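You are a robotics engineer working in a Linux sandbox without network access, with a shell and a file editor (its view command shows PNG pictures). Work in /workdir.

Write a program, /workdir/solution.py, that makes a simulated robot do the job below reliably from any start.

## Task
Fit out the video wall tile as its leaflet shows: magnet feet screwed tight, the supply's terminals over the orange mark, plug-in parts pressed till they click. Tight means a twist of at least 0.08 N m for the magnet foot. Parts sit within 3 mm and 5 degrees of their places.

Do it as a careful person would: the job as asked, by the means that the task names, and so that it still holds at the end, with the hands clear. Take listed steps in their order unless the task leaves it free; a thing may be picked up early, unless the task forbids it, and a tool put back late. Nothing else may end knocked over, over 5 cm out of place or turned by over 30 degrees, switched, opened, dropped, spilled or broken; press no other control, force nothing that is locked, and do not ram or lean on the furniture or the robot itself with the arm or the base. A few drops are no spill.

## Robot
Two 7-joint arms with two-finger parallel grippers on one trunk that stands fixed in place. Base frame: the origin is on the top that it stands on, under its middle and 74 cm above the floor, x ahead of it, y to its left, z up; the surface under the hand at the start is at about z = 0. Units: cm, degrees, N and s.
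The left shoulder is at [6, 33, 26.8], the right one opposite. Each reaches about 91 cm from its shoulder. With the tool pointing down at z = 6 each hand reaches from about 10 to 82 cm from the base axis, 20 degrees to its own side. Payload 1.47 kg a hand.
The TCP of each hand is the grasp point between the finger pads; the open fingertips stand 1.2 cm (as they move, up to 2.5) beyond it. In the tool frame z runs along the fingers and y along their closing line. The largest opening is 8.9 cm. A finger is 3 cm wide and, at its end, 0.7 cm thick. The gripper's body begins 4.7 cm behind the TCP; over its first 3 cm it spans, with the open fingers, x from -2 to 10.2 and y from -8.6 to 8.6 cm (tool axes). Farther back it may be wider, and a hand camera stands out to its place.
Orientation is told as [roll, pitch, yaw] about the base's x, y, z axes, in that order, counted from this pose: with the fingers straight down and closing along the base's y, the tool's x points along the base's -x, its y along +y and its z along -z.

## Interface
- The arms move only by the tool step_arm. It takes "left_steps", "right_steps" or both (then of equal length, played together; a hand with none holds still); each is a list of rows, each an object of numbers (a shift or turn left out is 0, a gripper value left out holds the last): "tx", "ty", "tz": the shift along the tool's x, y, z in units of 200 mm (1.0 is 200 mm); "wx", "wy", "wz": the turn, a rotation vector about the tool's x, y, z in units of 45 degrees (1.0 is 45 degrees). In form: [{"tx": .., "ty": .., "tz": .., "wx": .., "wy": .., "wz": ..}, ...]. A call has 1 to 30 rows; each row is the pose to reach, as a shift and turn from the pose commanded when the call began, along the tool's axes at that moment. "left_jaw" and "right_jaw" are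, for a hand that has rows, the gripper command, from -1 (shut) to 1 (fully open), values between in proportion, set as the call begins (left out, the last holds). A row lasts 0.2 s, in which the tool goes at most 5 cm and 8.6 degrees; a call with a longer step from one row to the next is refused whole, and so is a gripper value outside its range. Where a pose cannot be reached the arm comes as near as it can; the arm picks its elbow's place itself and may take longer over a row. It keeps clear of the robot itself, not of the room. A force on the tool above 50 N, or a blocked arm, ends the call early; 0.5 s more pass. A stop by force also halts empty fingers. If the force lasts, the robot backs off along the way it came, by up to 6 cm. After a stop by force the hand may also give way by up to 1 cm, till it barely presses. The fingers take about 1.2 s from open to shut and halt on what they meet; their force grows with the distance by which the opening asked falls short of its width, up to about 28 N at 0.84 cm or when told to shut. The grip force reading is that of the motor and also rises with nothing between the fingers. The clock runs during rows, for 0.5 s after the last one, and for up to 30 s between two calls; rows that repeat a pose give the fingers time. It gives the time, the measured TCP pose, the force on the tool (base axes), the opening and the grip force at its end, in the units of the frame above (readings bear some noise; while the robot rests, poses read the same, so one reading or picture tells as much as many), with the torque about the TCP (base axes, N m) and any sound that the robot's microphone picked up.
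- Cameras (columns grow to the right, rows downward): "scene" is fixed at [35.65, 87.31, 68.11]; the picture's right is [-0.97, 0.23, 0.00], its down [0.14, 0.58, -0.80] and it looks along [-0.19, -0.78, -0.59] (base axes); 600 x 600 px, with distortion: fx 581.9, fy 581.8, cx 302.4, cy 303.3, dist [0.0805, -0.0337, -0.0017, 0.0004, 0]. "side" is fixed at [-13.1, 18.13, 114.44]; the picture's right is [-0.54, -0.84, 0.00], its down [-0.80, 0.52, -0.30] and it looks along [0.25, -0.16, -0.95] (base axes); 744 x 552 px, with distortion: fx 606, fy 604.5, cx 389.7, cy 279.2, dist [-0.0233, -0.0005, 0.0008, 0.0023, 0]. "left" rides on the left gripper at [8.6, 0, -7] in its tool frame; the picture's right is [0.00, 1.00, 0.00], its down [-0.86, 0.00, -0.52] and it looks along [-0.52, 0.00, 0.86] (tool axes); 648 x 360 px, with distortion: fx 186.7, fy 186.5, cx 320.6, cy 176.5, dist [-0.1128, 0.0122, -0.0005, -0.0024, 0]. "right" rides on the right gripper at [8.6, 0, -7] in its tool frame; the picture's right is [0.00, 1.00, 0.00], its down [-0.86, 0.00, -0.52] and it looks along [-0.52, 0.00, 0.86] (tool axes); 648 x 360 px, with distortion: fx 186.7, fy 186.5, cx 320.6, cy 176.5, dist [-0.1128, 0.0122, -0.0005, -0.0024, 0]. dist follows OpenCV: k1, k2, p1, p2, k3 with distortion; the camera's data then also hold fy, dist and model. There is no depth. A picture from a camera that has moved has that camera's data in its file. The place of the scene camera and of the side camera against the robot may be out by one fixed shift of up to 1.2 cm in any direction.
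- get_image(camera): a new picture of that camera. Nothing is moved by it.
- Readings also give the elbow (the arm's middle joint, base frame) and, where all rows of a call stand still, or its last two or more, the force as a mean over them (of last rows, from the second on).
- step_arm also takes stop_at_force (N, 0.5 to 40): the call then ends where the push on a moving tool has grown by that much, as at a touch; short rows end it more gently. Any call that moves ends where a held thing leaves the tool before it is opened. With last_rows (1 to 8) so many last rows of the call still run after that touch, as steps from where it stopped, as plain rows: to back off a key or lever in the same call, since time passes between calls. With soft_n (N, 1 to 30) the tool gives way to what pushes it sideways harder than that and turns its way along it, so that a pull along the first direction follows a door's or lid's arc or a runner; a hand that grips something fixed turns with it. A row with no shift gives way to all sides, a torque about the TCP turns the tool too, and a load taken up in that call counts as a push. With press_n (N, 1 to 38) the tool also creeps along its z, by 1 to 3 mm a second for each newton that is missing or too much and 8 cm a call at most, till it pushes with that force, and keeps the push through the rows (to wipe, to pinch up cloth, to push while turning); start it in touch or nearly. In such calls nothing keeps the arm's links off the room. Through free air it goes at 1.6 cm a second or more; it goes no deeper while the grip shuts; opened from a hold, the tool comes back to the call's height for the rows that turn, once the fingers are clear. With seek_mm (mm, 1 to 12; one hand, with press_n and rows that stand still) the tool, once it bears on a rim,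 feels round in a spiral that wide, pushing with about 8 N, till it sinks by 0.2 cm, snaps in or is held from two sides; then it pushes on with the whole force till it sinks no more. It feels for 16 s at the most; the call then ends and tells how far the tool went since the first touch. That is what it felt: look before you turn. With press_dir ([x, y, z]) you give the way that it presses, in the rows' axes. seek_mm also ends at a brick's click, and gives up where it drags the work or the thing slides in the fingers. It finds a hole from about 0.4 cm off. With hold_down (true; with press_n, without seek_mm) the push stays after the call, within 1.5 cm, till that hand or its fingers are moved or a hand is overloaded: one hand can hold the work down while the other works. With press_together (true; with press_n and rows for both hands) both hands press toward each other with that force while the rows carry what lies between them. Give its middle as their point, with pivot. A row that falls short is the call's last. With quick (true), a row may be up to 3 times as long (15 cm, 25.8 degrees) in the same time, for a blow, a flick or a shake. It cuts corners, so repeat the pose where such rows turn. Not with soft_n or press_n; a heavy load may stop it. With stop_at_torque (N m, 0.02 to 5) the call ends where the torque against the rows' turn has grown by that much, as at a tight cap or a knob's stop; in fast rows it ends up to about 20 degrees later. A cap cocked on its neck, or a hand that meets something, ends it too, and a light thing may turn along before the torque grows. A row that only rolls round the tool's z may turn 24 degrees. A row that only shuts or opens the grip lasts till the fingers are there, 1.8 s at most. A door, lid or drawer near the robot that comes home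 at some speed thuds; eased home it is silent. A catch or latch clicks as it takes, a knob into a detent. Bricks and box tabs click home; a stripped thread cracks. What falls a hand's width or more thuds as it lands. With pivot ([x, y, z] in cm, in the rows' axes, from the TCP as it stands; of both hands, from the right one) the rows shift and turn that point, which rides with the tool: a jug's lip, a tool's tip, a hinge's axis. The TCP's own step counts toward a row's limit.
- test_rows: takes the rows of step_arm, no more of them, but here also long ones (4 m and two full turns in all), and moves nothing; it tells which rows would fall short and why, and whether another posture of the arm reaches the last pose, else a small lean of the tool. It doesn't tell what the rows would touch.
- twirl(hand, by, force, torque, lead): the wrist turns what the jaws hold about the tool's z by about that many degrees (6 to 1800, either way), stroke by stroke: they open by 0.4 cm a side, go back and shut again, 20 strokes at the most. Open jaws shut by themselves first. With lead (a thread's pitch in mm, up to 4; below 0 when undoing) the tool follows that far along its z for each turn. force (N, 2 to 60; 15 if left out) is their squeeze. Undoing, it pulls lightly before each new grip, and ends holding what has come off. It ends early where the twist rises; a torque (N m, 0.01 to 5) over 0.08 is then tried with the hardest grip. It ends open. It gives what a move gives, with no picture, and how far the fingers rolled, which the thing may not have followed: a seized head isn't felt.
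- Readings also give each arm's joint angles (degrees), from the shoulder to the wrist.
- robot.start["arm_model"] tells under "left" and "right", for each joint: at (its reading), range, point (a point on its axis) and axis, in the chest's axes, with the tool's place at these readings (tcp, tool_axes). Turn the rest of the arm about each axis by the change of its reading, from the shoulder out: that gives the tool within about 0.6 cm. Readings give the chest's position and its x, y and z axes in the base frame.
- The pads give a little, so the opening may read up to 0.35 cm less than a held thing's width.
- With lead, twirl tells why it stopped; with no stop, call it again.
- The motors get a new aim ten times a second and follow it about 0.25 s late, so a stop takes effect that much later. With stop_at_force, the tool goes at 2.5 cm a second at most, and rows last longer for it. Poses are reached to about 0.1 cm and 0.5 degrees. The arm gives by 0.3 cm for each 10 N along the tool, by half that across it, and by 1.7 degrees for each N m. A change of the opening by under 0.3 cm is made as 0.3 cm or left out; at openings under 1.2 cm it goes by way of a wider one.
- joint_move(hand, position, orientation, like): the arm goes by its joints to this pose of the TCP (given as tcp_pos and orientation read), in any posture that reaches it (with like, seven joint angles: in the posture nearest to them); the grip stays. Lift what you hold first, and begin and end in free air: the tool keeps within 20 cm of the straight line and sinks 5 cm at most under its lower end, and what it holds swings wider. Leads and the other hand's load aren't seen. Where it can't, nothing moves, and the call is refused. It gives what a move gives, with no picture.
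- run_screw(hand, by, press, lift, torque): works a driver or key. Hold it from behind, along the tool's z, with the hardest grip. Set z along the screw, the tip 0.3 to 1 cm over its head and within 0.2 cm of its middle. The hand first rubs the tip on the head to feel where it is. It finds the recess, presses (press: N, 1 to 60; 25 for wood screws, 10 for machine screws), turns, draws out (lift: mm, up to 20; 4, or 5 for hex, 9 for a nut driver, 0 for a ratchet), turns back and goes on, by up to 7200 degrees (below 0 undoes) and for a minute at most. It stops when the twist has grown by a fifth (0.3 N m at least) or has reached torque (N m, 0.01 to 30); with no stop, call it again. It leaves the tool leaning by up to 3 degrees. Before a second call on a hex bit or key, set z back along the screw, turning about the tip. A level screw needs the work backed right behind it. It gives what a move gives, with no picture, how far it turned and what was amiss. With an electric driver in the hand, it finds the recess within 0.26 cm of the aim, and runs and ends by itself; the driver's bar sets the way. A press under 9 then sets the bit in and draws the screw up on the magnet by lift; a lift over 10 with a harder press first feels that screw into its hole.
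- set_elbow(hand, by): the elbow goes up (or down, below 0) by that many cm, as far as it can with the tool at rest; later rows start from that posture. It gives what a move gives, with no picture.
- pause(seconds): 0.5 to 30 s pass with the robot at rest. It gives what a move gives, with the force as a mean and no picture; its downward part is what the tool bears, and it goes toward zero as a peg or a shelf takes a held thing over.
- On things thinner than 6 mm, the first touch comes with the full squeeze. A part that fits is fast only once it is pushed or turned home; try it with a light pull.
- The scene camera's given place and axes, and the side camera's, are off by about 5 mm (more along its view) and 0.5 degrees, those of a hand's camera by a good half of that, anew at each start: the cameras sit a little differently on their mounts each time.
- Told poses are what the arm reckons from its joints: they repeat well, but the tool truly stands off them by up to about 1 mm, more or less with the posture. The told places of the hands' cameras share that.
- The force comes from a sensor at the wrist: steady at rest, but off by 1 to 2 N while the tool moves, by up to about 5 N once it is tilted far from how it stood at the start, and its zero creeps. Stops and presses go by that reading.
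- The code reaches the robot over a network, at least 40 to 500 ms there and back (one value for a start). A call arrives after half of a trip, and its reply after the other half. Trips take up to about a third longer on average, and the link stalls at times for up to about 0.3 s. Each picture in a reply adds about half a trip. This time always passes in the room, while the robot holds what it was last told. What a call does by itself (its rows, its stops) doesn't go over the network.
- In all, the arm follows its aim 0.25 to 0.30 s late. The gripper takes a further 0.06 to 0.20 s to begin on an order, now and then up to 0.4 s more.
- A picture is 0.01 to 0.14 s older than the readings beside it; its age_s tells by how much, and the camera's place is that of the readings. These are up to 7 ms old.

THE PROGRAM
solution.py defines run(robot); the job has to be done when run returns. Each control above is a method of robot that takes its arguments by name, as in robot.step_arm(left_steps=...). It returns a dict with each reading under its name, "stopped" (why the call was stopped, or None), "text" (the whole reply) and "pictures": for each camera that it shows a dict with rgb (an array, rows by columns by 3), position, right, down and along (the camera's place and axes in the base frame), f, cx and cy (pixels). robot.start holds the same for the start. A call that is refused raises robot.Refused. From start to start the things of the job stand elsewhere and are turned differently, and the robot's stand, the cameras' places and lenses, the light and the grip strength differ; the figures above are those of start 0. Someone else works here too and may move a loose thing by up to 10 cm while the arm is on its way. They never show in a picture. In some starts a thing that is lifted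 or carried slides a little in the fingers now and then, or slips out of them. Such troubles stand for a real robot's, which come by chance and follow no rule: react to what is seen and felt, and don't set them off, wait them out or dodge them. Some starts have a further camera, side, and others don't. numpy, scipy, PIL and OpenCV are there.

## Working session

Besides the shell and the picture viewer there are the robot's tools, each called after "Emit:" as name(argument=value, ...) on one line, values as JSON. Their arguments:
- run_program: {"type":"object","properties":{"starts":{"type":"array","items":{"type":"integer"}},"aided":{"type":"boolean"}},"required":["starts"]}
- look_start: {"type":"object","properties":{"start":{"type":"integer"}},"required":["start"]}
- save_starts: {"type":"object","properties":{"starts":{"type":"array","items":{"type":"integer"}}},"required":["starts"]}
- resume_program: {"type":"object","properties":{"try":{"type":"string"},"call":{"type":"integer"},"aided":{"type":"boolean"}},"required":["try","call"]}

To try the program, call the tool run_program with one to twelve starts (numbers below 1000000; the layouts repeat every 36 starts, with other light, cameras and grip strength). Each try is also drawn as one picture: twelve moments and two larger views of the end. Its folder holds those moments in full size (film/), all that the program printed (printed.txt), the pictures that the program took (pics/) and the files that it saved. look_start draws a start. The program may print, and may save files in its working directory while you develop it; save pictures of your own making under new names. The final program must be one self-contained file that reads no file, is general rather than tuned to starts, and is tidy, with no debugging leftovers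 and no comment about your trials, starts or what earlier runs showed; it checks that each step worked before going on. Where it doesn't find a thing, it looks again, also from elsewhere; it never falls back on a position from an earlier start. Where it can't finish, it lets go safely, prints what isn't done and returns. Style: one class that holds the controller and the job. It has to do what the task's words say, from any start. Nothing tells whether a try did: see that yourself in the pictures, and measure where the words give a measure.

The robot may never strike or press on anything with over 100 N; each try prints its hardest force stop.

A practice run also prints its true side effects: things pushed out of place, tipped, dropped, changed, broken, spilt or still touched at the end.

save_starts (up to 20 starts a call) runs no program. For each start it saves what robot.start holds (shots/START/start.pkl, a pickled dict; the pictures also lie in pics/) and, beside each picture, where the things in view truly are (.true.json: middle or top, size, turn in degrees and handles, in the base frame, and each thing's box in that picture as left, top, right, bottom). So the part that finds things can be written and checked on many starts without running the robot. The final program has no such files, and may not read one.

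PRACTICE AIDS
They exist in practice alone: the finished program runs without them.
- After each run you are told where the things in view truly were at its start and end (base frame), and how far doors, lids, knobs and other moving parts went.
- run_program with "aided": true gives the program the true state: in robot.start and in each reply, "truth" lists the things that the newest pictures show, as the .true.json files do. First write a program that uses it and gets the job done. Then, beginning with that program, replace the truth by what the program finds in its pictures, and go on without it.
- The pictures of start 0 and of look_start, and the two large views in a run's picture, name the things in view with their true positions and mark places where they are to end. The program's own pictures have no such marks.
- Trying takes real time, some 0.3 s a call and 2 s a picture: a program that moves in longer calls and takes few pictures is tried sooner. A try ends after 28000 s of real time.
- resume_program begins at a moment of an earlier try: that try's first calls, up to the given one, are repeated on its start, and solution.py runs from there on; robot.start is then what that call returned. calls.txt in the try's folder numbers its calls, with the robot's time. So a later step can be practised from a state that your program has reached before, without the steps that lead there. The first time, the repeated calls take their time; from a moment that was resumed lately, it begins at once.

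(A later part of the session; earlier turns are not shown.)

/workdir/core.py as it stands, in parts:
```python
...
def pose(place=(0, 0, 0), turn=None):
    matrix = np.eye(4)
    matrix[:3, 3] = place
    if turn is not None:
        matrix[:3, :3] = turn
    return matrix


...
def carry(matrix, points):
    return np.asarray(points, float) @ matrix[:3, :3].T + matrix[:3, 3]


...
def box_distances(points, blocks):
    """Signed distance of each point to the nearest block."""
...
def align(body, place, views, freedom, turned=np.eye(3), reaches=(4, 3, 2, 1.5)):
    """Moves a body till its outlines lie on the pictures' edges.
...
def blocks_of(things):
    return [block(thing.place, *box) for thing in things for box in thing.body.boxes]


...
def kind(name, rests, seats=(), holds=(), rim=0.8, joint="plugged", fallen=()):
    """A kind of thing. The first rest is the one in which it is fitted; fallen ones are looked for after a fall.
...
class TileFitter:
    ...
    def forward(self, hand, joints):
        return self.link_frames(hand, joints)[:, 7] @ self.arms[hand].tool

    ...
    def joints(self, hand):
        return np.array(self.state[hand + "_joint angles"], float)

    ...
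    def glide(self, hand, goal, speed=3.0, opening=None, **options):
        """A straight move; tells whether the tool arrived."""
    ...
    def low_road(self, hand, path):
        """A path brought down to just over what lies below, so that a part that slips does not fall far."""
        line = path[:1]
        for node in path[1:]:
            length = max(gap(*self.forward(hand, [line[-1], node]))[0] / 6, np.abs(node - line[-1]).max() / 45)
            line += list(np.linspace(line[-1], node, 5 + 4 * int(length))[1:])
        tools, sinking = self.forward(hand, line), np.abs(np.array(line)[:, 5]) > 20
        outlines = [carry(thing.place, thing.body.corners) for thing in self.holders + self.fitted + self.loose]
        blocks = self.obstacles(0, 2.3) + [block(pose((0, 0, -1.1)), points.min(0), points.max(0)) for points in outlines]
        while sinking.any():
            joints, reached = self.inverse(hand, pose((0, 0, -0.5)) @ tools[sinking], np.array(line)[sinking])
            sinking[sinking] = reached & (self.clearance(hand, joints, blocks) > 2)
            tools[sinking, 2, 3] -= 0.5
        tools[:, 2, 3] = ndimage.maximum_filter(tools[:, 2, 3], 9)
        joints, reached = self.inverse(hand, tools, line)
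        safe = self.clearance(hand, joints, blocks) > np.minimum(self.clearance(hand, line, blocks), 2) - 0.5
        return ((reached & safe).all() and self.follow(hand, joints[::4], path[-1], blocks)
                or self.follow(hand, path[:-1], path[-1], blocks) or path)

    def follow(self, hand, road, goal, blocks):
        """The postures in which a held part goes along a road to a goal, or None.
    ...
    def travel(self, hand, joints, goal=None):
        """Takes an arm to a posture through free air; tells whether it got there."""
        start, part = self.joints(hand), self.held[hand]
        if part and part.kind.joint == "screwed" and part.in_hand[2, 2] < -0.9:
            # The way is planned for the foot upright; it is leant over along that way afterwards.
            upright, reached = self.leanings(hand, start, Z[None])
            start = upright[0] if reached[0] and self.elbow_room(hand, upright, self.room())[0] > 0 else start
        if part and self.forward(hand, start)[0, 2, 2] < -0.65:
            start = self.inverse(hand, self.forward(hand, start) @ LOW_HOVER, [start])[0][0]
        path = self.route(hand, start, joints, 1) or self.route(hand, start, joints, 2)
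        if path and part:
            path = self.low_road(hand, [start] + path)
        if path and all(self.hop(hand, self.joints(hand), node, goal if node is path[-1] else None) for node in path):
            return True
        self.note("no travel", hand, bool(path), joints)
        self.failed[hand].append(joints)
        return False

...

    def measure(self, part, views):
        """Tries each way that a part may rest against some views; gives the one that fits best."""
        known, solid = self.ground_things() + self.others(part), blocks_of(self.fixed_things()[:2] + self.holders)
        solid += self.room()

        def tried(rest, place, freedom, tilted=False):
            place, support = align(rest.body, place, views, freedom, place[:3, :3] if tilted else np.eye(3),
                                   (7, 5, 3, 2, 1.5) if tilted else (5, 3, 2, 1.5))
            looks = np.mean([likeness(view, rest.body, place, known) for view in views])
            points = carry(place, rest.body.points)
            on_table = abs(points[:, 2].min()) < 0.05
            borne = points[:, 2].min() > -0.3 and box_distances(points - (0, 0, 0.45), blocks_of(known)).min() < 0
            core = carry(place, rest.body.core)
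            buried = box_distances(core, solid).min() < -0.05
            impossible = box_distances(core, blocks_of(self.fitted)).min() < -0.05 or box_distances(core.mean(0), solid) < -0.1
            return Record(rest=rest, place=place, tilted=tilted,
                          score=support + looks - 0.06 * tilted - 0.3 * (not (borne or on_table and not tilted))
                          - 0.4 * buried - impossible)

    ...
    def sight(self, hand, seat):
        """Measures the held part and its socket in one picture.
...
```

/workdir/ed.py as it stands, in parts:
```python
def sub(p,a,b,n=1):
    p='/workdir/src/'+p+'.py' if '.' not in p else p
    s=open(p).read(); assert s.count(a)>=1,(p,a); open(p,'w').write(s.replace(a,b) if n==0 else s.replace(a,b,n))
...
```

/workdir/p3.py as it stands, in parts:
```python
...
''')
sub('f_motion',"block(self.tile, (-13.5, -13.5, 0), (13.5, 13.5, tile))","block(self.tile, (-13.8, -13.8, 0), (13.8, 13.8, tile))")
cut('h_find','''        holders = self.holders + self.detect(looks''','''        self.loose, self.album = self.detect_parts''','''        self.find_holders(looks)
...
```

```bash
cd /workdir && cat src/i_plan.py src/c_things.py
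```

```text
    # ------------------------------------------------------------------ planning

    def surroundings(self, point, part, within=16):
        """The blocks that a hand at work on a part near a point has to keep off."""
        things = self.ground_things() + self.others(part)
        return self.room() + [item for item in blocks_of(things) if box_distances(point, [item]) < within]

    def hand_gaps(self, tools, openings, blocks):
        """Gaps between the empty hand, at some poses and openings, and some blocks or the table."""
        gaps = np.zeros(len(tools))
        for opening in set(openings):
            balls, chosen = self.hand_spheres(None, opening), openings == opening
            centres = balls[:, :3] @ tools[chosen, :3, :3].transpose(0, 2, 1) + tools[chosen, None, :3, 3]
            room = np.minimum(box_distances(centres, blocks), centres[..., 2] + 0.7) - balls[:, 3]
            gaps[chosen] = np.where((centres[..., 2] - balls[:, 3]).min(1) > 0, room.min(1), -1)
        return gaps

    def approaches(self, part, place, choices, hands=HANDS, besides=(), turns=None):
        """The ways to come down on a part at a place with some grasps, the best first. besides: things yet to come."""
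        pairs = [(grasp, turn @ grasp.pose) for grasp in choices for turn in turns or part.kind.turns]
        pairs = [pair for pair in pairs if (place @ pair[1])[2, 2] < -0.65]
        if not pairs:
            return []
        tools, widths = place @ np.array([pair[1] for pair in pairs]), np.array([pair[0].width for pair in pairs])
        blocks, ways = self.surroundings(place[:3, 3], part) + blocks_of(besides), []
        tall = [item for item in self.room() if box_distances(place[:3, 3], [item]) < 20]
        shut = self.hand_gaps(tools, widths, blocks)
        worth = np.array([np.minimum.reduce(
            [shut, np.full(len(tools), 0.3 * play), self.hand_gaps(tools, widths + play, blocks)]
            + [self.hand_gaps(tools @ pose((0, 0, -up)), widths + play, tall) for up in (2, 4, 6) if tall]) for play in PLAY])
        free = np.flatnonzero(worth.max(0) > -0.02)
        missed = sum((np.linalg.norm(tools[free, :3, 3] - tool[:3, 3], axis=1) < 0.6)
                     & (np.abs(tools[free, :3, 1] @ tool[:3, 1]) > 0.95) for tool in self.misses)
        screwing = part.kind.joint == "screwed" and any(gap(place, self.tile @ seat)[0] < 1 for seat in part.kind.seats)
        for hand in hands if len(free) else ():
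            low, reached = self.postures(hand, tools[free], LOW_FLIPS if screwing else FLIPS)
            high, also = self.inverse(hand, tools[free] @ HOVER, low)
            own, room = np.min([(self.best_clearance(hand, joints, 4), self.room_clearance(hand, joints, self.room(), 4))
                                for joints in (low, high)], axis=0)
            cost = (np.maximum(self.strain(low), self.strain(high)) + np.maximum(2.5 - room, 0) + 6 * (room < 0.3)
                    + (1 + 0.3 * self.setbacks) * np.maximum(2 - own, 0) ** 2
                    + 6 * (0.45 - worth[:, free].max(0)) + np.degrees(np.arccos(-tools[free, 2, 2].clip(-1, 1))) / 15
                    + 4 * self.failures_near(hand, high) + 3 * missed)
            if screwing:
                # The wrist needs room to turn on, and has less where it is flipped over.
                cost += np.maximum(np.sign(self.arms[hand].axes[6, 2]) * low[:, 6], 0) / 80 + 4 * (np.abs(low[:, 4]) > 90)
            for row in np.flatnonzero(reached & also & (room > -0.2) & (own > -0.6) & (np.abs(high - low).max(1) < 35)):
                grasp, turned = pairs[free[row]]
                ways.append(Record(hand=hand, grasp=grasp, pose=turned, joints=high[row], cost=cost[row] + grasp.cost,
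                                   opening=grasp.width + PLAY[worth[:, free[row]].argmax()]))
        return sorted(ways, key=lambda way: way.cost)

    def plan(self, part, aside=False):
        """How to take a part up, and how it is then fitted or where it is laid down first; or None."""
        def meant_to(*uses):
            return [grasp for grasp in part.kind.grasps if grasp.use in uses]

        def straight(place):
            plans = [Record(way=way, fit=fit, relay=None, cost=way.cost + fit.cost)
                     for way in self.approaches(part, place, meant_to("fit", "give"))[:60] for fit in fits
                     if (fit.grasp is way.grasp and fit.hand == way.hand
                         or way.grasp.use == "give" and fit.hand != way.hand and not fit.grasp.cost)]
            return min(plans, key=lambda plan: plan.cost, default=Record(cost=np.inf))

        fits = list({(id(seat), way.hand, id(way.grasp)): way for seat in self.free_seats(part.kind) for way in
                     self.approaches(part, self.tile @ seat, meant_to("fit"))[::-1]}.values())
        best, least = straight(part.place), min((fit.cost for fit in fits), default=0)
        best.cost += np.inf if aside else 8 * part.tilted
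        takes = self.approaches(part, part.place, meant_to("move", "give")) if best.cost > least + 4 else []
        takes = sorted({(way.hand, id(way.grasp)): way for way in takes[::-1]}.values(), key=lambda way: way.cost)[:12]
        # A foot topples when it is stood on the table, so it goes to its socket however it is held.
        topples = part.kind.joint == "screwed" and part.rest is not part.kind.rests[1] and part.rest.pose[2, 2] > 0
        for way, seat in itertools.product(takes[:8] * bool(topples), self.free_seats(part.kind)):
            for fit in self.approaches(part, self.tile @ seat, [way.grasp], [way.hand])[:1]:
                if way.cost + fit.cost + 2 < best.cost:
                    best = Record(way=way, fit=fit, relay=None, cost=way.cost + fit.cost + 2)
        for place in self.free_places(part) if takes and not (topples and np.isfinite(best.cost)) else ():
            later = straight(place).cost
            for put in self.approaches(part, place, [way.grasp for way in takes]) if later < least + 3 else []:
                way = next((way for way in takes if way.hand == put.hand and way.grasp is put.grasp), None)
                if way and way.cost + put.cost + later + 2 < best.cost:
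                    best = Record(way=way, relay=place, cost=way.cost + put.cost + later + 2)
            if best.cost < takes[0].cost + takes[0].grasp.cost + least + 4:
                break
        return best if np.isfinite(best.cost) else None

    def free_places(self, part):
        """Poses on the open table where a part may be laid down as it rests now, the handiest first."""
        points = np.array([(x, y, 0.0) for x in range(6, 62, 2) for y in range(-60, 50, 2)])
        turns = [flat(0, 0, 0, yaw) @ part.rest.pose for yaw in range(0, part.rest.period or 1, 45)]
        points = points[self.on_bench(points) & (carry(inv(self.tile), points)[:, 1] < 38)]
        outlines = points[:, None, None] + np.array([carry(turn, part.kind.balls[:, :3]) for turn in turns]) * (1, 1, 0)
        things = self.ground_things() + self.others(part)
        reaches = np.array([np.linalg.norm(outlines - arm.points[0] * (1, 1, 0), axis=-1) for arm in self.arms.values()])
        room = np.minimum.reduce([box_distances(outlines + (0, 0, 0.3), self.room() + blocks_of(things)), reaches.min(0) - 10,
                                  np.linalg.norm(outlines, axis=-1) - 7]).min(-1) - part.kind.balls[0, 3]
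        cost = np.where(room > 1, np.abs(reaches.mean(-1) - 42).sum(0) / 10 - np.minimum(room, 5), np.inf)
        for _ in range(8):
            best = cost.min(1).argmin()
            for turn in np.argsort(cost[best]):
                if np.isfinite(cost[best, turn]):
                    yield pose(points[best]) @ turns[turn]
            cost[np.linalg.norm(points - points[best], axis=1) < 8] = np.inf

    def shoves(self, part):
        """Ways to move a part with the shut fingertips to where it has more room: from behind, or dragged by its top."""
        centre, outline = middle(part), carry(part.place, part.body.points)
        lowest, blocks = outline[:, 2].min(), self.surroundings(centre, part, 30)
        floor = next((level for level in (0, 2.4) if abs(lowest - level) < 0.35), lowest)
        outline[:, 2] += floor - lowest
        walls = [(to_box, half) for to_box, half in blocks if inv(to_box)[2, 3] + np.abs(to_box[:3, 2]) @ half > floor + 0.3]
        posts = np.array([arm.points[0] for arm in self.arms.values()] + [np.zeros(3)])[:, :2]
        column, lengths = centre + np.outer(np.arange(2, 14, 2), Z), np.r_[0:8, 8:26:2]
        ring = [(*centre[:2], floor + 0.6) + rot("z", yaw) @ X * (part.body.radius + 1.5) for yaw in range(0, 360, 20)]

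        def room(shift):
            """The gap round the part, and how open it lies to a hand from above and from the sides."""
            from_posts = np.linalg.norm((outline + shift)[:, None, :2] - posts, axis=-1).min()
            around = min(box_distances(outline + shift, walls).min(), from_posts - 6.5)
            above = min(around, box_distances(column + shift, walls).min() - 3, from_posts - 7.5, 4)
            return around, above + 5 * np.mean(box_distances(ring + shift, walls) > 0.3)

        options = []
        for yaw in range(0, 360, 30):
            place = flat(*centre[:2], floor, yaw)
            shifts = np.outer(lengths, place[:3, 0])
            around, gains = np.array([room(shift) for shift in shifts]).T
            possible = (lengths > 0) & (np.minimum.accumulate(around) > min(around[0], 0) - 0.15)
            possible &= (floor > 2) | self.on_bench(centre + shifts + 4 * place[:3, 0])
            gains = 4 * np.tanh((gains - gains[0]) / 4) + 0.3 * np.minimum(lengths, 3) - 0.02 * lengths
            gains[~possible] = -np.inf
            own = carry(inv(place), outline)
            crest = own[own[:, 2] > own[:, 2].max() - 0.1].mean(0)
            tips = [tip for turn in PRODS for tip in prods(turn, own[:, 0].min(), crest)]
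            ways = self.approaches(part, place, tips, turns=[np.eye(4)]) if gains.max() > -0.5 else []
            if ways:
                paths = np.array([pose(shift) @ place @ way.pose for way in ways for shift in shifts])
                gaps = self.hand_gaps(paths, np.zeros(len(paths)), blocks).reshape(len(ways), -1)
                worth = np.where(np.minimum.accumulate(gaps, axis=1) > -0.03, gains, -np.inf)
                costs = np.array([way.cost for way in ways]) - 4 * worth.max(1)
                for rank in np.argsort(costs)[:min(12, np.isfinite(costs).sum())]:
                    way, row = ways[rank], worth[rank]
                    row[~self.can_sweep(way, paths.reshape(len(ways), -1, 4, 4)[rank])] = -np.inf
                    options.append(Record(way=way, place=place, shift=shifts[row.argmax()], cost=way.cost - 4 * row.max()))
        return sorted((option for option in options if option.cost < option.way.cost + 2), key=lambda option: option.cost)

    def can_sweep(self, way, tools):
        """For each of a row of poses, whether the shut hand gets that far."""
        joints, reached = self.inverse(way.hand, tools, [way.joints] * len(tools))
        own = self.best_clearance(way.hand, joints, 0)
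        return np.logical_and.accumulate(reached & (own > min(own[0], 1.5) - 0.05) & (np.abs(joints - joints[0]).max(1) < 60))

    def meeting(self, giver, fit):
        """Postures in which one hand holds its part out and the other can take it as it is to be fitted."""
        part, taker = self.held[giver], OTHER[giver]
        takes = [part.in_hand @ turn @ fit.grasp.pose for turn in part.kind.turns]
        across = min(abs(take[1, 1]) for take in takes) + 0.05
        takes = [take for take in takes if abs(take[1, 1]) < across]
        toward = 90 if giver == "right" else -90
        turns = [rot("z", toward + yaw) @ rot("y", -lean) @ DOWN @ rot("z", spin)
                 for yaw in range(-60, 61, 20) for lean in (30, 45, 60, 75, 90) for spin in range(0, 360, 90)]
        points = np.array(list(itertools.product((18, 24, 30, 38, 46), range(-24, 25, 8), (9, 12, 15))))
        over_tile = np.clip(17 - np.abs(carry(inv(self.tile), points)[:, :2]).max(1), 0, 4) / 3
        extras = over_tile + np.abs(points[:, 1]) / 40 + points[:, 2] / 4
        on_stud = 2 * (part.kind.joint == "screwed")
        pairs = [(pose(point, turn) @ pose(-part.in_hand[:3, 3]), take, extra + on_stud * (turn[2] @ part.in_hand[:3, 2] > 0.6))
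                 for turn in turns for take in takes
                 if (turn @ take[:3, 2])[2] < 0.1 for point, extra in zip(points, extras)]
        pairs = [pairs[index] for index in self.random.permutation(len(pairs))[:1500]]
        gives, takes, cost = (np.array(values) for values in zip(*pairs))
        giving, reached = self.postures(giver, gives)
        taking, also = self.postures(taker, gives @ takes @ STAND_OFF[0])
        closed, near = self.inverse(taker, gives @ takes, taking)
        kept = np.flatnonzero(reached & also & near & (np.abs(closed - taking).max(1) < 25))
        width, blocks = fit.grasp.width + PLAY[0], self.obstacles()
        room = np.minimum.reduce([self.room_clearance(giver, giving[kept], blocks),
                                  self.clearance(taker, taking[kept], blocks, width, giving[kept]),
                                  self.robot_clearance(giver, giving[kept], None, taking[kept]),
                                  self.room_clearance(taker, closed[kept], blocks, width)])
        cost = (cost[kept] + self.strain(giving[kept]) + self.strain(taking[kept]) + self.strain(closed[kept])
                + np.maximum(3 - room, 0) + np.where(room > 1, 0, np.inf))
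        return [Record(give=gives[kept[row]], take=takes[kept[row]], giving=giving[kept[row]], taking=taking[kept[row]],
                       cost=cost[row]) for row in np.argsort(cost)[:6] if np.isfinite(cost[row])]


# ---------------------------------------------------------------------- the things of the job

def resting(body, turn=np.eye(3), period=360):
    """A way to rest on level ground, and how that looks from above. The look repeats after period degrees."""
    corners = body.corners @ turn.T
    low, high = corners.min(0), corners.max(0)
    place = pose((*-(turn @ body.core.mean(0))[:2], -low[2]), turn)
    length = np.linalg.norm((high - low)[:2])
    scale = int(np.clip(round(18 / length), 2, 4))
    return Record(body=body, pose=place, period=period, scale=scale, height=0.8 * (high - low)[2], kind=None,
                  picture=top_view(body, place, scale, 0.6), yaws=np.arange(0, period or 1, 10 if length > 9 else 15 if length > 4 else 30))


def grasps(use, width, tips, along=(0, 0, -1), closing=(0, 1, 0), cost=0.0):
    """Tool poses in a part's frame, with the camera to either side.

    The fingertips stand at one of the points tips, and the fingers point along a direction. use says what the
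    grasp is good for: to fit the part, to give it to the other hand, or only to move it.
    """
    turn = axes(np.cross(closing, along), along)
    return [Record(use=use, width=width, cost=cost + 0.5 * ((rank + 1) // 2) ** 2,
                   pose=pose(tip, turn @ rot("z", flip)) @ pose((0, 0, -tip_depth(width))))
            for rank, tip in enumerate(np.reshape(tips, (-1, 3))) for flip in (0, 180)]


def awkward(grasp):
    """Other forms of a grasp for tight places: with an end of the fingertips, and leaning about that end."""
    to_tips = pose((0, 0, tip_depth(grasp.width)))
    return [Record(use="move", width=grasp.width, cost=grasp.cost + extra,
                   pose=grasp.pose @ to_tips @ pose((-overlap * side, 0, 0)) @ pose(turn=rot("y", side * lean))
                   @ pose((1.5 * side, 0, 0)) @ inv(to_tips))
            for overlap, extra, leans in ((0.45, 0.5, (0, 12, 23, 34, 45)), (0.2, 4, (0, 12)))
            for side in (-1, 1) for lean in leans]


def prods(turn, rear, crest):
    """Poses of the shut hand, turned a given way, to move a part along x: behind its rear, and on its crest.

    Behind it, the fingertips stand near the ground, or high enough to pass over the tile's rim or its sockets.
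    """
    balls = finger_spheres(0)
    centres = balls[:, :3] @ turn.T
    under = centres[:, 2] - balls[:, 3]
    under, lowest = under - under.min(), under.min()
    tip = np.r_[centres[under < 0.2, :2].mean(0), lowest]
    places = [("drag", 7 + abs(side), crest - tip + (0, side, 0)) for side in (0, -0.4, 0.4)]
    for level in (0.25, 0.68, 1.08):
        pushing = under < crest[2] - level - 0.25
        if pushing.any():
            front = (centres[:, 0] + balls[:, 3])[under < crest[2] - level].max()
            places += [("push", level + abs(side), (rear - 0.4 - front, side - tip[1], level - lowest))
                       for side in (0, -0.7, 0.7)]
    return [Record(use=use, width=0, cost=cost, pose=pose(place, turn)) for use, cost, place in places]


def kind(name, rests, seats=(), holds=(), rim=0.8, joint="plugged", fallen=()):
    """A kind of thing. The first rest is the one in which it is fitted; fallen ones are looked for after a fall.

    Seats are in the tile's frame and lie rim below the top of their sockets.
    """
    body, period = rests[0].body, rests[0].period
    low, high = body.corners.min(0), body.corners.max(0)
    half = (high - low) / 2
    radius = max(half[2], 0.9)
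    spread = [np.linspace(-1, 1, int(np.ceil(side / radius))) * max(side - 0.7 * radius, 0) for side in half[:2]]
    made = Record(name=name, rests=rests, fallen=list(fallen), body=body, rim=rim, joint=joint,
                  seats=[flat(*seat) for seat in seats],
                  grasps=list(holds) + [other for grasp in holds if grasp.use == "move" for other in awkward(grasp)],
                  turns=np.array([flat(0, 0, 0, yaw) for yaw in range(0, 360, period or 15)]),
                  balls=np.array([(x, y, half[2], 1.2 * radius) for x, y in itertools.product(*spread)]))
    for rest in rests + made.fallen:
        rest.kind = made
    return made


# Where a hand waits before it comes down, empty and with a part, and before it closes in on a part in the other hand.
HOVER, LOW_HOVER = pose((0, 0, -6)), pose((0, 0, -3.5))
STAND_OFF = (pose((-4, 0, -6)), pose((0.5, 0, -2.5)))
# The axis of a foot that is carried aslant: three steps of lean, each to twelve sides.
LEANS = np.array([rot("z", yaw) @ rot("y", angle) @ (0, 0, 1) for angle in (20, 40, 60) for yaw in range(0, 360, 30)])
# How the shut hand may be turned to push or drag a part.
PRODS = [lean @ rot("z", yaw) @ DOWN for yaw in range(0, 360, 90)
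         for lean in [np.eye(3)] + [rot(axis, angle) for axis in "xy" for angle in (-45, -22, 22, 45)]]
# Spots round the tile, in its frame, from which the whole table is seen.
SPOTS = ((3, -7), (3, 7), (21, 36), (-2, 36), (-25, 36), (-25, 12), (-25, -12), (-25, -36), (-2, -36), (21, -36))
MOUNT = pose((8.6, 0, -7), axes((0, 1, 0), (-0.5175, 0, 0.8557)))
OPEN_PADS = shape(slab("black", 1.45, 0.375, -2.95, 1.06, both(0, 4.845)),
                  slab(None, 1.55, 0.4, -3.2, 0.5, both(0, 5.5)), slab(None, 1.7, 3.2, -7, -2.5, both(0, 7.7)))

# The tile's frame lies on the table under its middle; x runs from the power sockets to the pins' sockets.
TILE = shape(
    slab("grey", 12.2, 12.2, 0, 2.4),
    slab("grey", 1, 1, 2.4, 3.39, mirrored(10.1, 10.1)), slab("silver", 1, 1, 3.39, 3.4, mirrored(10.1, 10.1)),
    drum("black", 0.21, 3.4, 3.41, mirrored(10.1, 10.1)),
    slab("yellow", 0.92, 0.92, 2.4, 3.4, both(10.6, 5.2)), drum("black", 0.32, 3.4, 3.41, both(10.6, 5.2)),
    slab("grey", 1, 1, 2.4, 3.4, both(7, 4.4)), slab("black", 0.51, 0.51, 3.4, 3.41, both(6.97, 4.39)),
    slab("white", 2.12, 5.24, 2.98, 2.99, (1.4, 0)), slab("black", 1.61, 0.2, 2.99, 3, both(1.4, 4)),
    slab("grey", 1.8, 0.9, 2.4, 3.4, both(0, 10.15)), slab("black", 1.25, 0.51, 3.4, 3.41, both(0, 10.15)),
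    slab("grey", 2.45, 0.2, 2.4, 3.6, both(1.4, 5.8)), slab("grey", 2.6, 0.15, 2.4, 3.4, both(-5.2, 7.25)),
    slab("grey", 0.15, 1.85, 2.4, 3.4, both(-2.8, 5.35) + both(-7.6, 5.35)),
    slab("orange", 1.93, 0.63, 2.4, 2.43, (-5.2, -6.1)), slab("blue", 1.52, 1.52, 2.4, 3.4, (-10.2, 4.6)),
    slab("white", 1.52, 1.52, 3.39, 3.4, (-10.2, -4.6)), drum("dark", 0.91, 3.4, 3.41, (-10.2, -4.6)),
    slab(None, 0.2, 12.5, 0, 3, mirrored(12.3, 0)), slab(None, 12.5, 0.2, 0, 3, mirrored(0, 12.3)),
    slab(None, 13.75, 13.75, 0, 1), spacing=0.4)
TILE_REST = resting(TILE)
FIXTURE = shape(slab("silver", 13.75, 13.75, 0, 1), slab("grey", 0.2, 12.55, 0, 3, mirrored(12.35, 0)),
                slab("grey", 12.55, 0.2, 0, 3, mirrored(0, 12.35)), slab("silver", 0.55, 2, 0, 2.2, mirrored(13.2, 10.5)),
                slab("silver", 2, 0.55, 0, 2.2, mirrored(10.5, 13.2)), spacing=9)
# The leaflet leans away from the tile; its frame lies in the middle of its lower edge, with z up along its face.
LEAFLET = shape(slab("white", 0.15, 21, 0, 30.5, (0.15, 0)), spacing=1.0)
LEAFLET_STAND = shape(slab("silver", 9.6, 21, 0, 0.2, (9.7, 0)), spacing=9)
LEAFLET_LEAN = pose((0, 0, 0.1), rot("y", 30))
HOLDERS = (
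    kind("magnet holder", [resting(shape(
        slab("white", 4.87, 8.08, 0, 1.3), drum("dark", 0.3, 1.3, 1.31, mirrored(2.7, 5.57) + mirrored(2.7, 0))), period=180)]),
    kind("lock holder", [resting(shape(
        slab("white", 5.85, 6.85, 0, 1.3), slab("grey", 1.25, 0.5, 1.3, 1.31, both(-2.58, 3.28)),
        slab("grey", 0.5, 0.5, 1.3, 1.31, both(3.56, 4.4))))]))

# A part's frame lies under its middle as it is fitted, with x along its length.
SIDE, OVER = rot("x", 90), rot("x", 180)
X, Y, Z = np.eye(3)
FOOT = shape(drum("grey", 0.2, 0, 0.7), drum("silver", 0.98, 0.7, 0.71), drum("steel", 0.98, 0.71, 2.28),
             drum("silver", 0.98, 2.28, 2.29), drum("dark", 0.68, 2.29, 2.3))
LYING_FOOT = shape(drum("dark", 0.2, 0, 0.7), drum("dark", 0.98, 0.7, 0.71), drum("silver", 0.98, 0.71, 2.29),
                   drum("black", 0.68, 2.29, 2.3))
BOARD = shape(slab("green", 5.4, 2.3, 0.6, 0.8), slab("dark", 3.3, 1.74, 0.8, 1.3),
              slab("black", 2.44, 0.17, 1.3, 1.31, both(0, 1.19)), slab("silver", 0.7, 1.74, 0.8, 1.7, mirrored(4.55, 0)),
              slab("gold", 0.15, 1.5, 0, 0.6, mirrored(4, 0)))
CARD = shape(slab("blue", 3.4, 1.8, 0.52, 0.7), slab("silver", 1.55, 1.5, 0.7, 1.53),
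             slab("dark", 0.53, 0.66, 0.7, 0.8, mirrored(2.48, 0)), slab("gold", 2.3, 0.12, 0, 0.52, both(0, 1.19)))
COVER = shape(slab("yellow", 6.45, 2.9, 0, 3))
SUPPLY = shape(slab("steel", 7.02, 2.22, 0, 2.39), slab("white", 7.02, 2.22, 2.39, 2.4),
               slab("orange", 0.66, 1.98, 2.4, 2.9, (6.14, 0)))
INLET, OUTLET = (shape(drum(colour, 0.85, 0, 0.8), drum(colour, 1.3, 0.8, 2.78), drum("dark", 0.9, 2.78, 2.79),
                       drum(colour, 0.5, 2.79, 2.8)) for colour in ("blue", "white"))
LOCK = shape(slab("red", 2.65, 0.8, 0.8, 2.08), slab("silver", 1.22, 0.48, 0, 0.8))
PIN = shape(drum("gold", 0.27, 0, 0.8), drum("gold", 0.62, 0.8, 2.1), drum("gold", 0.62, 2.1, 2.9, taper=0.42))
HANDLE = shape(slab("orange", 5.05, 0.7, 2.85, 4.17), slab("orange", 0.62, 0.68, 0.8, 2.85, mirrored(4.43, 0)),
               slab("silver", 0.48, 0.48, 0, 0.8, mirrored(4.4, 0)))


def along_length(height, *offsets):
    return [(x, 0, height) for x in dict.fromkeys([0] + [side * offset for offset in offsets for side in (1, -1)])]


def from_above(width, height, slide=0.0, *ends):
    """The grasps of an upright part: in its middle or a little to either side, and to move it, at its ends too."""
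    return grasps("fit", width, along_length(height, slide)) + grasps("move", width, along_length(height, *ends))


def from_below(width, height, x=0.0, closing=Y):
    """The grasps of a part that lies upside down; they leave its top to the other hand."""
    return grasps("give", width, along_length(height, x)[-2:], Z, closing)


def plug(name, body, y):
    return kind(name, [resting(body, period=0)], [(-10.2, y, 2.6, 0)],
                from_above(2.6, 1.2) + from_below(1.7, 0.65) + grasps("give", 1.7, (0, -0.8, -0.98), -Y, X)
                + grasps("move", 2.6, (0, -0.9, 1.8), -Y, X), fallen=[resting(body, SIDE), resting(body, OVER, 0)])


# The parts in the leaflet's order.
PARTS = (
    kind("magnet foot", [resting(FOOT, period=0), resting(LYING_FOOT, SIDE)],
         [(*place, 2.7, 0) for place in mirrored(10.1, 10.1)],
         from_above(1.96, 1.1) + grasps("fit", 1.96, (0, 0, 1.45), cost=1.5) + from_below(0.4, 0.58) + grasps("give", 1.96, (0, -0.7, -0.35), -Y, X)
         + grasps("move", 1.96, (0, -0.7, 1.5), -Y, X) + grasps("move", 2.3, (0, -0.7, 1.15), -Y, Z)
         + grasps("move", 1.6, [(0, 0.28, 1.5), (0, 0.52, 1.5)], -Y, Z, 1) + grasps("move", 1.96, (0, 0, 1.9), Z), 0.7, "screwed",
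         [resting(FOOT, OVER, 0), resting(FOOT, rot("x", 42))]),
    kind("hub board", [resting(BOARD, period=180)], [(1.4, 0, 2.47, 90)],
         from_above(4.6, 0.25, 1.5, 3.8) + grasps("move", 3.48, along_length(0.95, 4.55)[1:]) + from_below(4.6, 1.3, 3.6), 0.52, fallen=[resting(BOARD, OVER, 180)]),
    kind("receiving card", [resting(CARD, period=180)], [(1.4, 0, 3.25, 90)],
         from_above(3.0, 0.82) + grasps("move", 6.8, (0, 0, 0.2), -Z, X) + from_below(6.8, 1.2, closing=X)
         + grasps("move", 3.6, along_length(0.2, 2.4)[1:], cost=0.5) + grasps("move", 3.6, (0, 0, 1.2), Z), 0.53, fallen=[resting(CARD, OVER, 180)]),
    kind("hub cover", [resting(COVER, period=180)], [(1.4, 0, 2.4, 90)],
         from_above(5.8, 1.3, 1.5, 3.8) + from_below(5.8, 1.7, 3.8)
         + grasps("give", 3.0, [(x, 0, 1.5) for x in (-5.2, 5.2)], -Y, Z), 1.2, "laid",
         [resting(COVER, OVER, 180), resting(COVER, SIDE, 180)]),
    kind("power supply", [resting(SUPPLY)], [(-5.2, 0, 2.4, -90)],
         from_above(4.4, 1.2, 1.2, 3, 4.6) + from_below(4.4, 1.7, 3.5)
         + [grasp for side in (-Y, Y) for grasp in grasps("give", 2.4, [(x, 0, 1.2) for x in (-3.5, 3.5)], side, Z)],
         1.0, "laid", [resting(SUPPLY, turn) for turn in (OVER, SIDE, SIDE.T)]),
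    plug("power inlet", INLET, 4.6),
    plug("power outlet", OUTLET, -4.6),
    kind("side lock", [resting(LOCK, period=180), resting(LOCK, SIDE)], [(0, side * 10.15, 2.6, 0) for side in (-1, 1)],
         from_above(1.6, 1.0) + from_below(5.3, 1.7, closing=X)
         + grasps("give", 5.3, [(0, -0.55, 0.5), (0, -0.55, 1.4)], -Y, X) + grasps("move", 5.3, (0, -0.55, 1.4), -Y, X)
         + grasps("move", 2.08, (0, -0.55, 1.04), -Y, Z) + grasps("move", 1.6, (0, 0, 1.7), Z),
         fallen=[resting(LOCK, OVER, 180)]),
    kind("locating pin", [resting(PIN, period=0), resting(PIN, SIDE)], [(10.6, side * 5.2, 2.6, 0) for side in (-1, 1)],
         from_above(1.24, 1.0) + grasps("give", 0.54, (0, -0.42, -1), -Y, X)
         + grasps("move", 1.24, (0, -0.42, 1.45), -Y, X) + grasps("move", 2.9, (0, -0.42, 1.45), -Y, Z)),
    kind("carrying handle", [resting(HANDLE, period=180), resting(HANDLE, SIDE)], [(6.97, 0, 2.6, 90)],
         from_above(1.4, 2.7) + from_below(1.36, 2.4, 4.43)
         + grasps("give", 1.24, [(x, -0.48, 1.1) for x in (-4.43, 4.43)], -Y, X)
         + grasps("move", 1.32, [(x, -0.48, 3.51) for x in (0, -2, 2)], -Y, Z)
         + grasps("move", 1.24, [(x, -0.48, 1.1) for x in (-4.43, 4.43)], -Y, X), fallen=[resting(HANDLE, OVER, 180)]))
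```

```bash
cd /workdir && cat lg.sh ed.py e7.py | head -60; grep -h "measured" runs/074_start1*/log.txt | head -40; ./lg.sh 074 179 | grep -n -B3 -A25 "side lock: " | head -120
```

```text
#!/bin/bash
# lg.sh run start [from-time] [to-time]
grep -v "^\[[0-9]*\] pic" runs/$1_start$2/log.txt | awk -v a=${3:-0} -v b=${4:-99999} '{t=substr($1,2)+0; if(!/^\[/ || (t>=a&&t<=b))print}' | sed 's/  */ /g; s/\[ /\[/g; s/ \]/\]/g; s/the twist at the wrist rose to the torque asked for/tight/; s/magnet foot/foot/' | cut -c1-170
def sub(p,a,b,n=1):
    p='/workdir/src/'+p+'.py' if '.' not in p else p
    s=open(p).read(); assert s.count(a)>=1,(p,a); open(p,'w').write(s.replace(a,b) if n==0 else s.replace(a,b,n))
def cut(p,a,b,new):
    p='/workdir/src/'+p+'.py' if '.' not in p else p
    s=open(p).read(); i=s.index(a); j=s.index(b,i) if b else len(s); open(p,'w').write(s[:i]+new+s[j:])
from ed import *
sub('j_hand','''        part.place = align(part.kind.body, expected, views, (0.3, 0.3, 0.3, 0, 5, 0), self.tool(giver)[:3, :3],
                           (8, 5, 3, 2, 1.5))[0]
''','''        # The joints tell its place better than the pictures do, unless it has slid between the fingers.
        kept, slid = (align(part.kind.body, expected, views, (slack, 0.02, slack, 0, turn, 0), self.tool(giver)[:3, :3],
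                            (8, 5, 3, 2, 1.5))[0] for slack, turn in ((0.03, 1), (0.3, 5)))
        distance, angle = gap(slid @ pose(part.kind.body.middle), expected @ pose(part.kind.body.middle))
        part.place = slid if distance > 0.5 or angle > 9 else kept
''')
[96] measured 0 [28.2  39.67  1.14] [1.66 1.65 0.85]  0.0
[310] measured 0 [17.62 21.15  1.15] [1.58 1.32 0.88]  0.0
[528] measured 0 [43.62 17.49  1.15] [1.63 0.89 0.84]  0.0
[733] measured 0 [17.96 30.94  1.16] [1.72 1.72 1.36]  0.0
[832] measured 0 [26.34 -9.13  4.32] [1.45 0.74 0.73]  0.0
[1029] measured 0 [ 32.63 -23.04   0.9 ] [1.46 1.43 1.41]  0.0
[1116] measured 0 [ 40.23 -43.95   0.77] [1.68 1.4  0.67]  0.0
[1221] measured 0 [ 41.7  -28.54   1.5 ] [1.87 1.54 1.54]  0.0
[1292] measured 0 [ 18.96 -26.52   1.45] [1.67 1.42 1.36]  0.0
[1372] measured 0 [ 52.09 -28.11   1.35] [1.83 1.82]  0.0
[1474] measured 0 [ 51.58 -35.2    1.4 ] [1.87 1.58]  0.0
[1535] measured 1 [46.92 42.74  0.8 ] [1.66 1.38 1.29]  90.0
[1652] measured 1 [56.92 27.8   0.8 ] [1.65 1.38 1.32]  90.0
[1707] measured 1 [16.43 -6.    0.8 ] [1.54 1.27 1.26]  90.0
[1838] measured 1 [34.03 40.58  0.62] [1.76 1.49 1.48]  90.0
[1976] measured 1 [21.64  4.72  0.71] [1.67 1.52 1.51] TILTED 113.33
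[1980] measured 1 [21.66  4.76  0.76] [1.29 1.28 1.28] TILTED 113.84
[2022] measured 1 [15.87  5.96  0.62] [1.72 1.61 1.54]  90.0
[2144] measured 1 [58.17 37.33  0.71] [1.79 1.78 1.24]  90.0
[111] measured 0 [17.27  8.94  1.15] [1.76 1.46 1.04]  0.0
[148] measured 0 [30.33 32.33  1.15] [1.74 1.44 1.13]  0.0
[386] measured 0 [54.59 27.42  1.15] [1.72 1.42 1.15]  0.0
[606] measured 2 [10.14  8.94  1.15] [1.48 1.19 1.11]  180.0
[856] measured 0 [32.46  8.39  1.2 ] [1.65 1.65 1.24]  0.0
[1117] measured 0 [ 16.21 -33.85   0.85] [1.42 1.12 0.9 ]  0.0
[1152] measured 0 [ 16.21 -33.85   0.85] [1.4 1.1 0.9]  0.0
[1198] measured 0 [ 16.2  -33.93   0.83] [1.4  1.4  0.96]  0.0
[1241] measured 0 [ 16.21 -33.83   0.85] [1.41 1.13 0.9 ]  0.0
[1271] measured 0 [ 16.21 -33.82   0.85] [1.43 1.14 0.9 ]  0.0
[1288] measured 0 [ 18.64 -45.88   0.77] [1.55 1.33 0.64]  0.0
[1437] measured 0 [ 16.19 -33.89   0.85] [1.46 1.45 1.38]  0.0
[1474] measured 0 [ 16.22 -33.94   0.85] [1.45 1.13 0.79]  0.0
[1508] measured 0 [ 16.23 -33.93   0.85] [1.44 1.42 0.78]  0.0
[1542] measured 0 [ 16.22 -33.94   0.83] [1.39 1.38 0.95]  0.0
[1589] measured 0 [ 16.21 -33.83   0.85] [1.42 1.14 0.92]  0.0
[1720] measured 0 [ 16.39 -37.09   0.88] [1.4  1.39 0.83]  0.0
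[1786] measured 0 [58.06 24.12  0.82] [1.43 1.43 1.12]  0.0
[1860] measured 0 [13.85  8.09  0.74] [1.71 1.7  0.67]  0.0
[1927] measured 0 [ 44.41 -47.38   1.53] [1.93 1.93 1.93]  0.0
[2002] measured 0 [ 32.75 -34.89   1.45] [1.64 1.42 1.37]  0.0
124-[1429] TRUE right [0.02 -0.07 0.01] tilt 45 45.1
125-[1429] meet [0.19 2.76] [0.17 0.06 -0.05] 2.71 [23.28 15.58 10.53]
126-[1444] LOST in joint_move [array([22.99, -62.43, 38.75]), array([29.65, 16.7 , 8.21])] None None
127:[1444] side lock: it slipped out of the fingers
128-[1444] -- side lock
129-[1450] traced [23.4 21.7 1. 1.68]
130:[1450] side lock: it had to be searched for
131-[1450] -- side lock
132-[1460] measured 2 [22.77 21.67 1.04] [1.61 1.4 1.38] 180.0
133-[1476] take right give 5.3 6.8 [0.05 3.39] 0.87 0.63 0.0
134-[1514] refused right [29.16 0.31 15.19] [154. 65.6 -54.6 167. 46.4 -48. -2.1] 36.39
135-[1533] TRUE right [0.01 0.06 -0.01] tilt 90 90.03
136-[1535] TRUE right [0.01 0.07 0.] tilt 90 90.03
137-[1535] meet [0.11 0.88] [0. 0.11 -0.02] 5.67 [29.57 -0.25 14.85]
138-[1542] > step_arm r tcp [25.58 -2.56 14.89] F [-0.3 0. -0.4] mean None M [0.04 -0.04 -0.03] w 6.4 | {'right hand out of reach, approached as far as the arm can': "row 4 (
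139-[1558] TRUE left [-0.05 0.04 0.] tilt 1 0.5
140-[1558] in hand [0.03 0.03] 1.68 0.81 0.88
141-[1564] rim 0.0
142-[1569] probe [0. 0.] [-0.04 0.07] 0.6 0.6
143-[1575] push [-4.1 2.6 21.8] snap 0.14 [-0.03 -0.01] 8
144-[1576] at [-0.04 0. -0.01]
145-[1579] side lock fitted
146-[1579] -- side lock
147-[1589] measured 0 [40.97 11.25 1.23] [1.54 1.29 1.27] 0.0
148-[1589] shove right drag [16. 0. 0.] -10.91 [0. 0. -1.]
149-[1626] shoved [0. -0.01 0.42]
150:[1627] side lock: the fingers had no room to take it
151-[1627] -- side lock
152-[1636] measured 0 [44.8 21.75 1.47] [0.7 0.69 0.68] 0.0
153:[1636] side lock: it is not where it was thought to be
154-[1636] -- side lock
155-[1647] measured 0 [40.75 11.19 1.24] [1.58 1.25 1.24] 0.0
156-[1647] shove left drag [16. 0. 0.] -10.78 [0. 0. -1.]
157-[1686] shoved [0. -0.11 0.43]
158:[1687] side lock: the fingers had no room to take it
159-[1687] -- side lock
160-[1696] measured 0 [40.9 11.18 1.25] [1.57 1.27 1.25] 0.0
161-[1696] shove right drag [6. 10.39 0.] -10.0 [0. 0. -1.]
162-[1730] shoved [-0.02 0.04 0.4]
163:[1731] side lock: the fingers had no room to take it
164-[1731] -- side lock
165-[1740] measured 1 [47.07 21.64 0.8] [1.07 1.06 1.05] 90.0
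166-[1746] measured 1 [47.21 20.75 0.8] [1.06 0.93 0.87] 90.0
167-[1754] take right give 5.3 6.8 [0.15 0.07] 0.65 0.33 0.0
168-[1758] stuck [0.04 0.05 -0.87] 0.15 [-1.4 0.6 0.5] 6.8 stopped in row 13 (right hand): the force on the tool changed by as much as was asked; the commanded pose now lies 
169:[1759] side lock: the fingers did not get hold of it
170-[1759] -- side lock
171-[1790] no travel right False [-61. -25.3 0.7 115. 0.3 90.4 -0.4]
172-[1860] traced [32.7 -24.6 5.6 0.66] [31.2 -26.5 3.2 0.5]
173:[1860] side lock: it had to be searched for
174-[1860] -- side lock
175-[1868] measured 1 [47.36 20.69 0.8] [0.9 0.85 0.84] 90.0
176-[1872] measured 1 [47.36 20.76 0.8] [0.98 0.91 0.84] 90.0
177:[1872] side lock: it is not where it was thought to be
178-[1872] -- side lock
179-[1884] measured 1 [32.36 -24.66 5.24] [0.59 0.51 0.51] 90.0
180:[1884] side lock: it is not where it was thought to be
181-[1884] -- side lock
182-[1896] measured 0 [31.92 -26.46 4.43] [0.31 0.23 0.17] TILTED 20.09
183:[1896] side lock: it is not where it was thought to be
184-[1896] -- side lock
185-[1908] measured 0 [40.99 11.26 1.2] [1.64 1.64 1.3] 0.0
186-[1908] shove left drag [16. 0. 0.] -9.44 [-0.37 0. -0.93]
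187-[1928] shoved [0.05 -0.01 0.43]
188:[1930] side lock: the fingers had no room to take it
189-[1930] -- side lock
190-[1938] measured 0 [40.78 11.24 1.3] [1.55 1.28 1.24] 0.0
191-[1948] take left move 1.6 3.1 [0.46 0.09] 0.91 0.94 5.36
192-[1976] -- side lock
193-[1986] measured 0 [10.35 -12.51 1.04] [1.62 1.43 1.33] 0.0
194-[1992] take left fit 1.6 3.1 [0.23 0.72] 0.89 0.83 0.0
195-[2012] TRUE left [0.16 -0. 0.01] tilt 3 0.41
196-[2012] in hand [0.08 -0.05] 1.39 0.8 0.85
197-[2017] rim -0.11
198-[2022] probe [0. 0.] [-0.01 -0.06] 0.3 0.3
199-[2030] push [-1.2 3.2 16.9] snap 0.14 [0. 0.05] 10
200-[2031] at [0. 0.06 -0.01]
201-[2034] side lock fitted
202-[2034] -- locating pin
203-[2046] measured 1 [33.53 19.8 0.58] [1.89 1.87 1.59] 90.0
204-[2052] take left move 1.24 2.74 [0.14 0.37] 0.93 0.96 0.82
205-[2074] -- locating pin
206-[2083] measured 1 [15.83 -6.12 0.62] [1.85 1.83 1.53] 90.0
207-[2088] take left give 0.54 2.04 [0.12 0.73] 0.92 0.92 0.13
208-[2118] TRUE left [0.02 -0.02 0.03] tilt 60 60.0
209-[2121] TRUE left [0.05 -0.03 0.02] tilt 60 60.0
210-[2121] meet [0.26 1.22] [-0.1 -0.23 -0.05] 3.03 [46. 9.91 10.35]
211-[2143] TRUE right [-0.19 -0.01 0.15] tilt 1 0.3
212-[2143] in hand [-0.05 -0.01] -3.45 0.44 0.56
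213-[2149] rim 0.12
```

```bash
cd /workdir && cat > e7.py <<'EOF'
from ed import *
sub('h_find','''                                   (7, 5, 3, 2, 1.5) if tilted else (5, 3, 2, 1.5))
            looks =''','''                                   (7, 5, 3, 2, 1.5) if tilted else (5, 3, 2, 1.5))
            drop = 9 if tilted else self.height_over_holder(rest, place)
            if abs(drop) < 0.6:
                place, support = align(rest.body, pose(-sight * drop / sight[2]) @ place, views,
                                       np.multiply(freedom, (1, 1, 0, 0, 0, 1)), reaches=(3, 2, 1.5))
            looks =''')
sub('h_find','''    def measure(self, part, views):''','''    def height_over_holder(self, rest, place):
        """How far a part is above where a holder would bear it, on its top or in a hole; infinite beside the holders."""
        if box_distances(carry(place, rest.body.middle) * (1, 1, 0) + 0.6 * Z, blocks_of(self.holders)) > -0.3:
            return np.inf
        height = carry(place, rest.body.corners)[:, 2].min() - 1.3
        return min(height, height + rest.kind.rim * (rest is rest.kind.rests[0]), key=abs)

    def measure(self, part, views):''')
sub('h_find','drop = 9 if tilted','drop = np.inf if tilted')
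sub('f_motion','''        return ((reached & safe).all() and self.follow(hand, joints[::4], path[-1], blocks)
                or self.follow(hand, path[:-1], path[-1], blocks) or path)
''','''        return ((reached & safe).all() and self.follow(hand, joints[::4], path[-1], blocks)
                or self.follow(hand, path[:-1], path[-1], blocks))
''')
sub('f_motion','''so that a part that slips does not fall far."""''','''so that a part that slips does not fall far; or None."""''')
sub('f_motion','''            path = self.low_road(hand, [start] + path)
''','''            path = (self.low_road(hand, [start] + path)
                    or self.glide(hand, self.forward(hand, start)[0], 1, stop_at_force=12) and path)
''')
EOF
python3 e7.py && cat job2.py | head -60 && grep -h "road" runs/07[24]_start*/log.txt | grep -c None; grep -h "road" runs/07[24]_start*/log.txt | wc -l
```

```text
CASES=[('074_start169',2883,8),('074_start178',2268.9,9)]
def run(robot):
    s=Dev(robot); name,t,i=min(CASES,key=lambda c:abs(c[1]-s.state['time'])); s.restore(name,t); made=PARTS[i]; n=len(s.fitted)
    s.failed={h:[] for h in HANDS}; s.misses=[]
    try:
        for h in HANDS:
            if s.held[h]:
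                try: s.install(h)
                except Setback as e: s.log('setback',e)
        if len(s.fitted)==n: s.persist(s.advance,made,lambda _:len(s.fitted)>n,20)
    except Exception:
        import traceback; s.log(traceback.format_exc()); print('EXC')
    s.dump()
7
116
```

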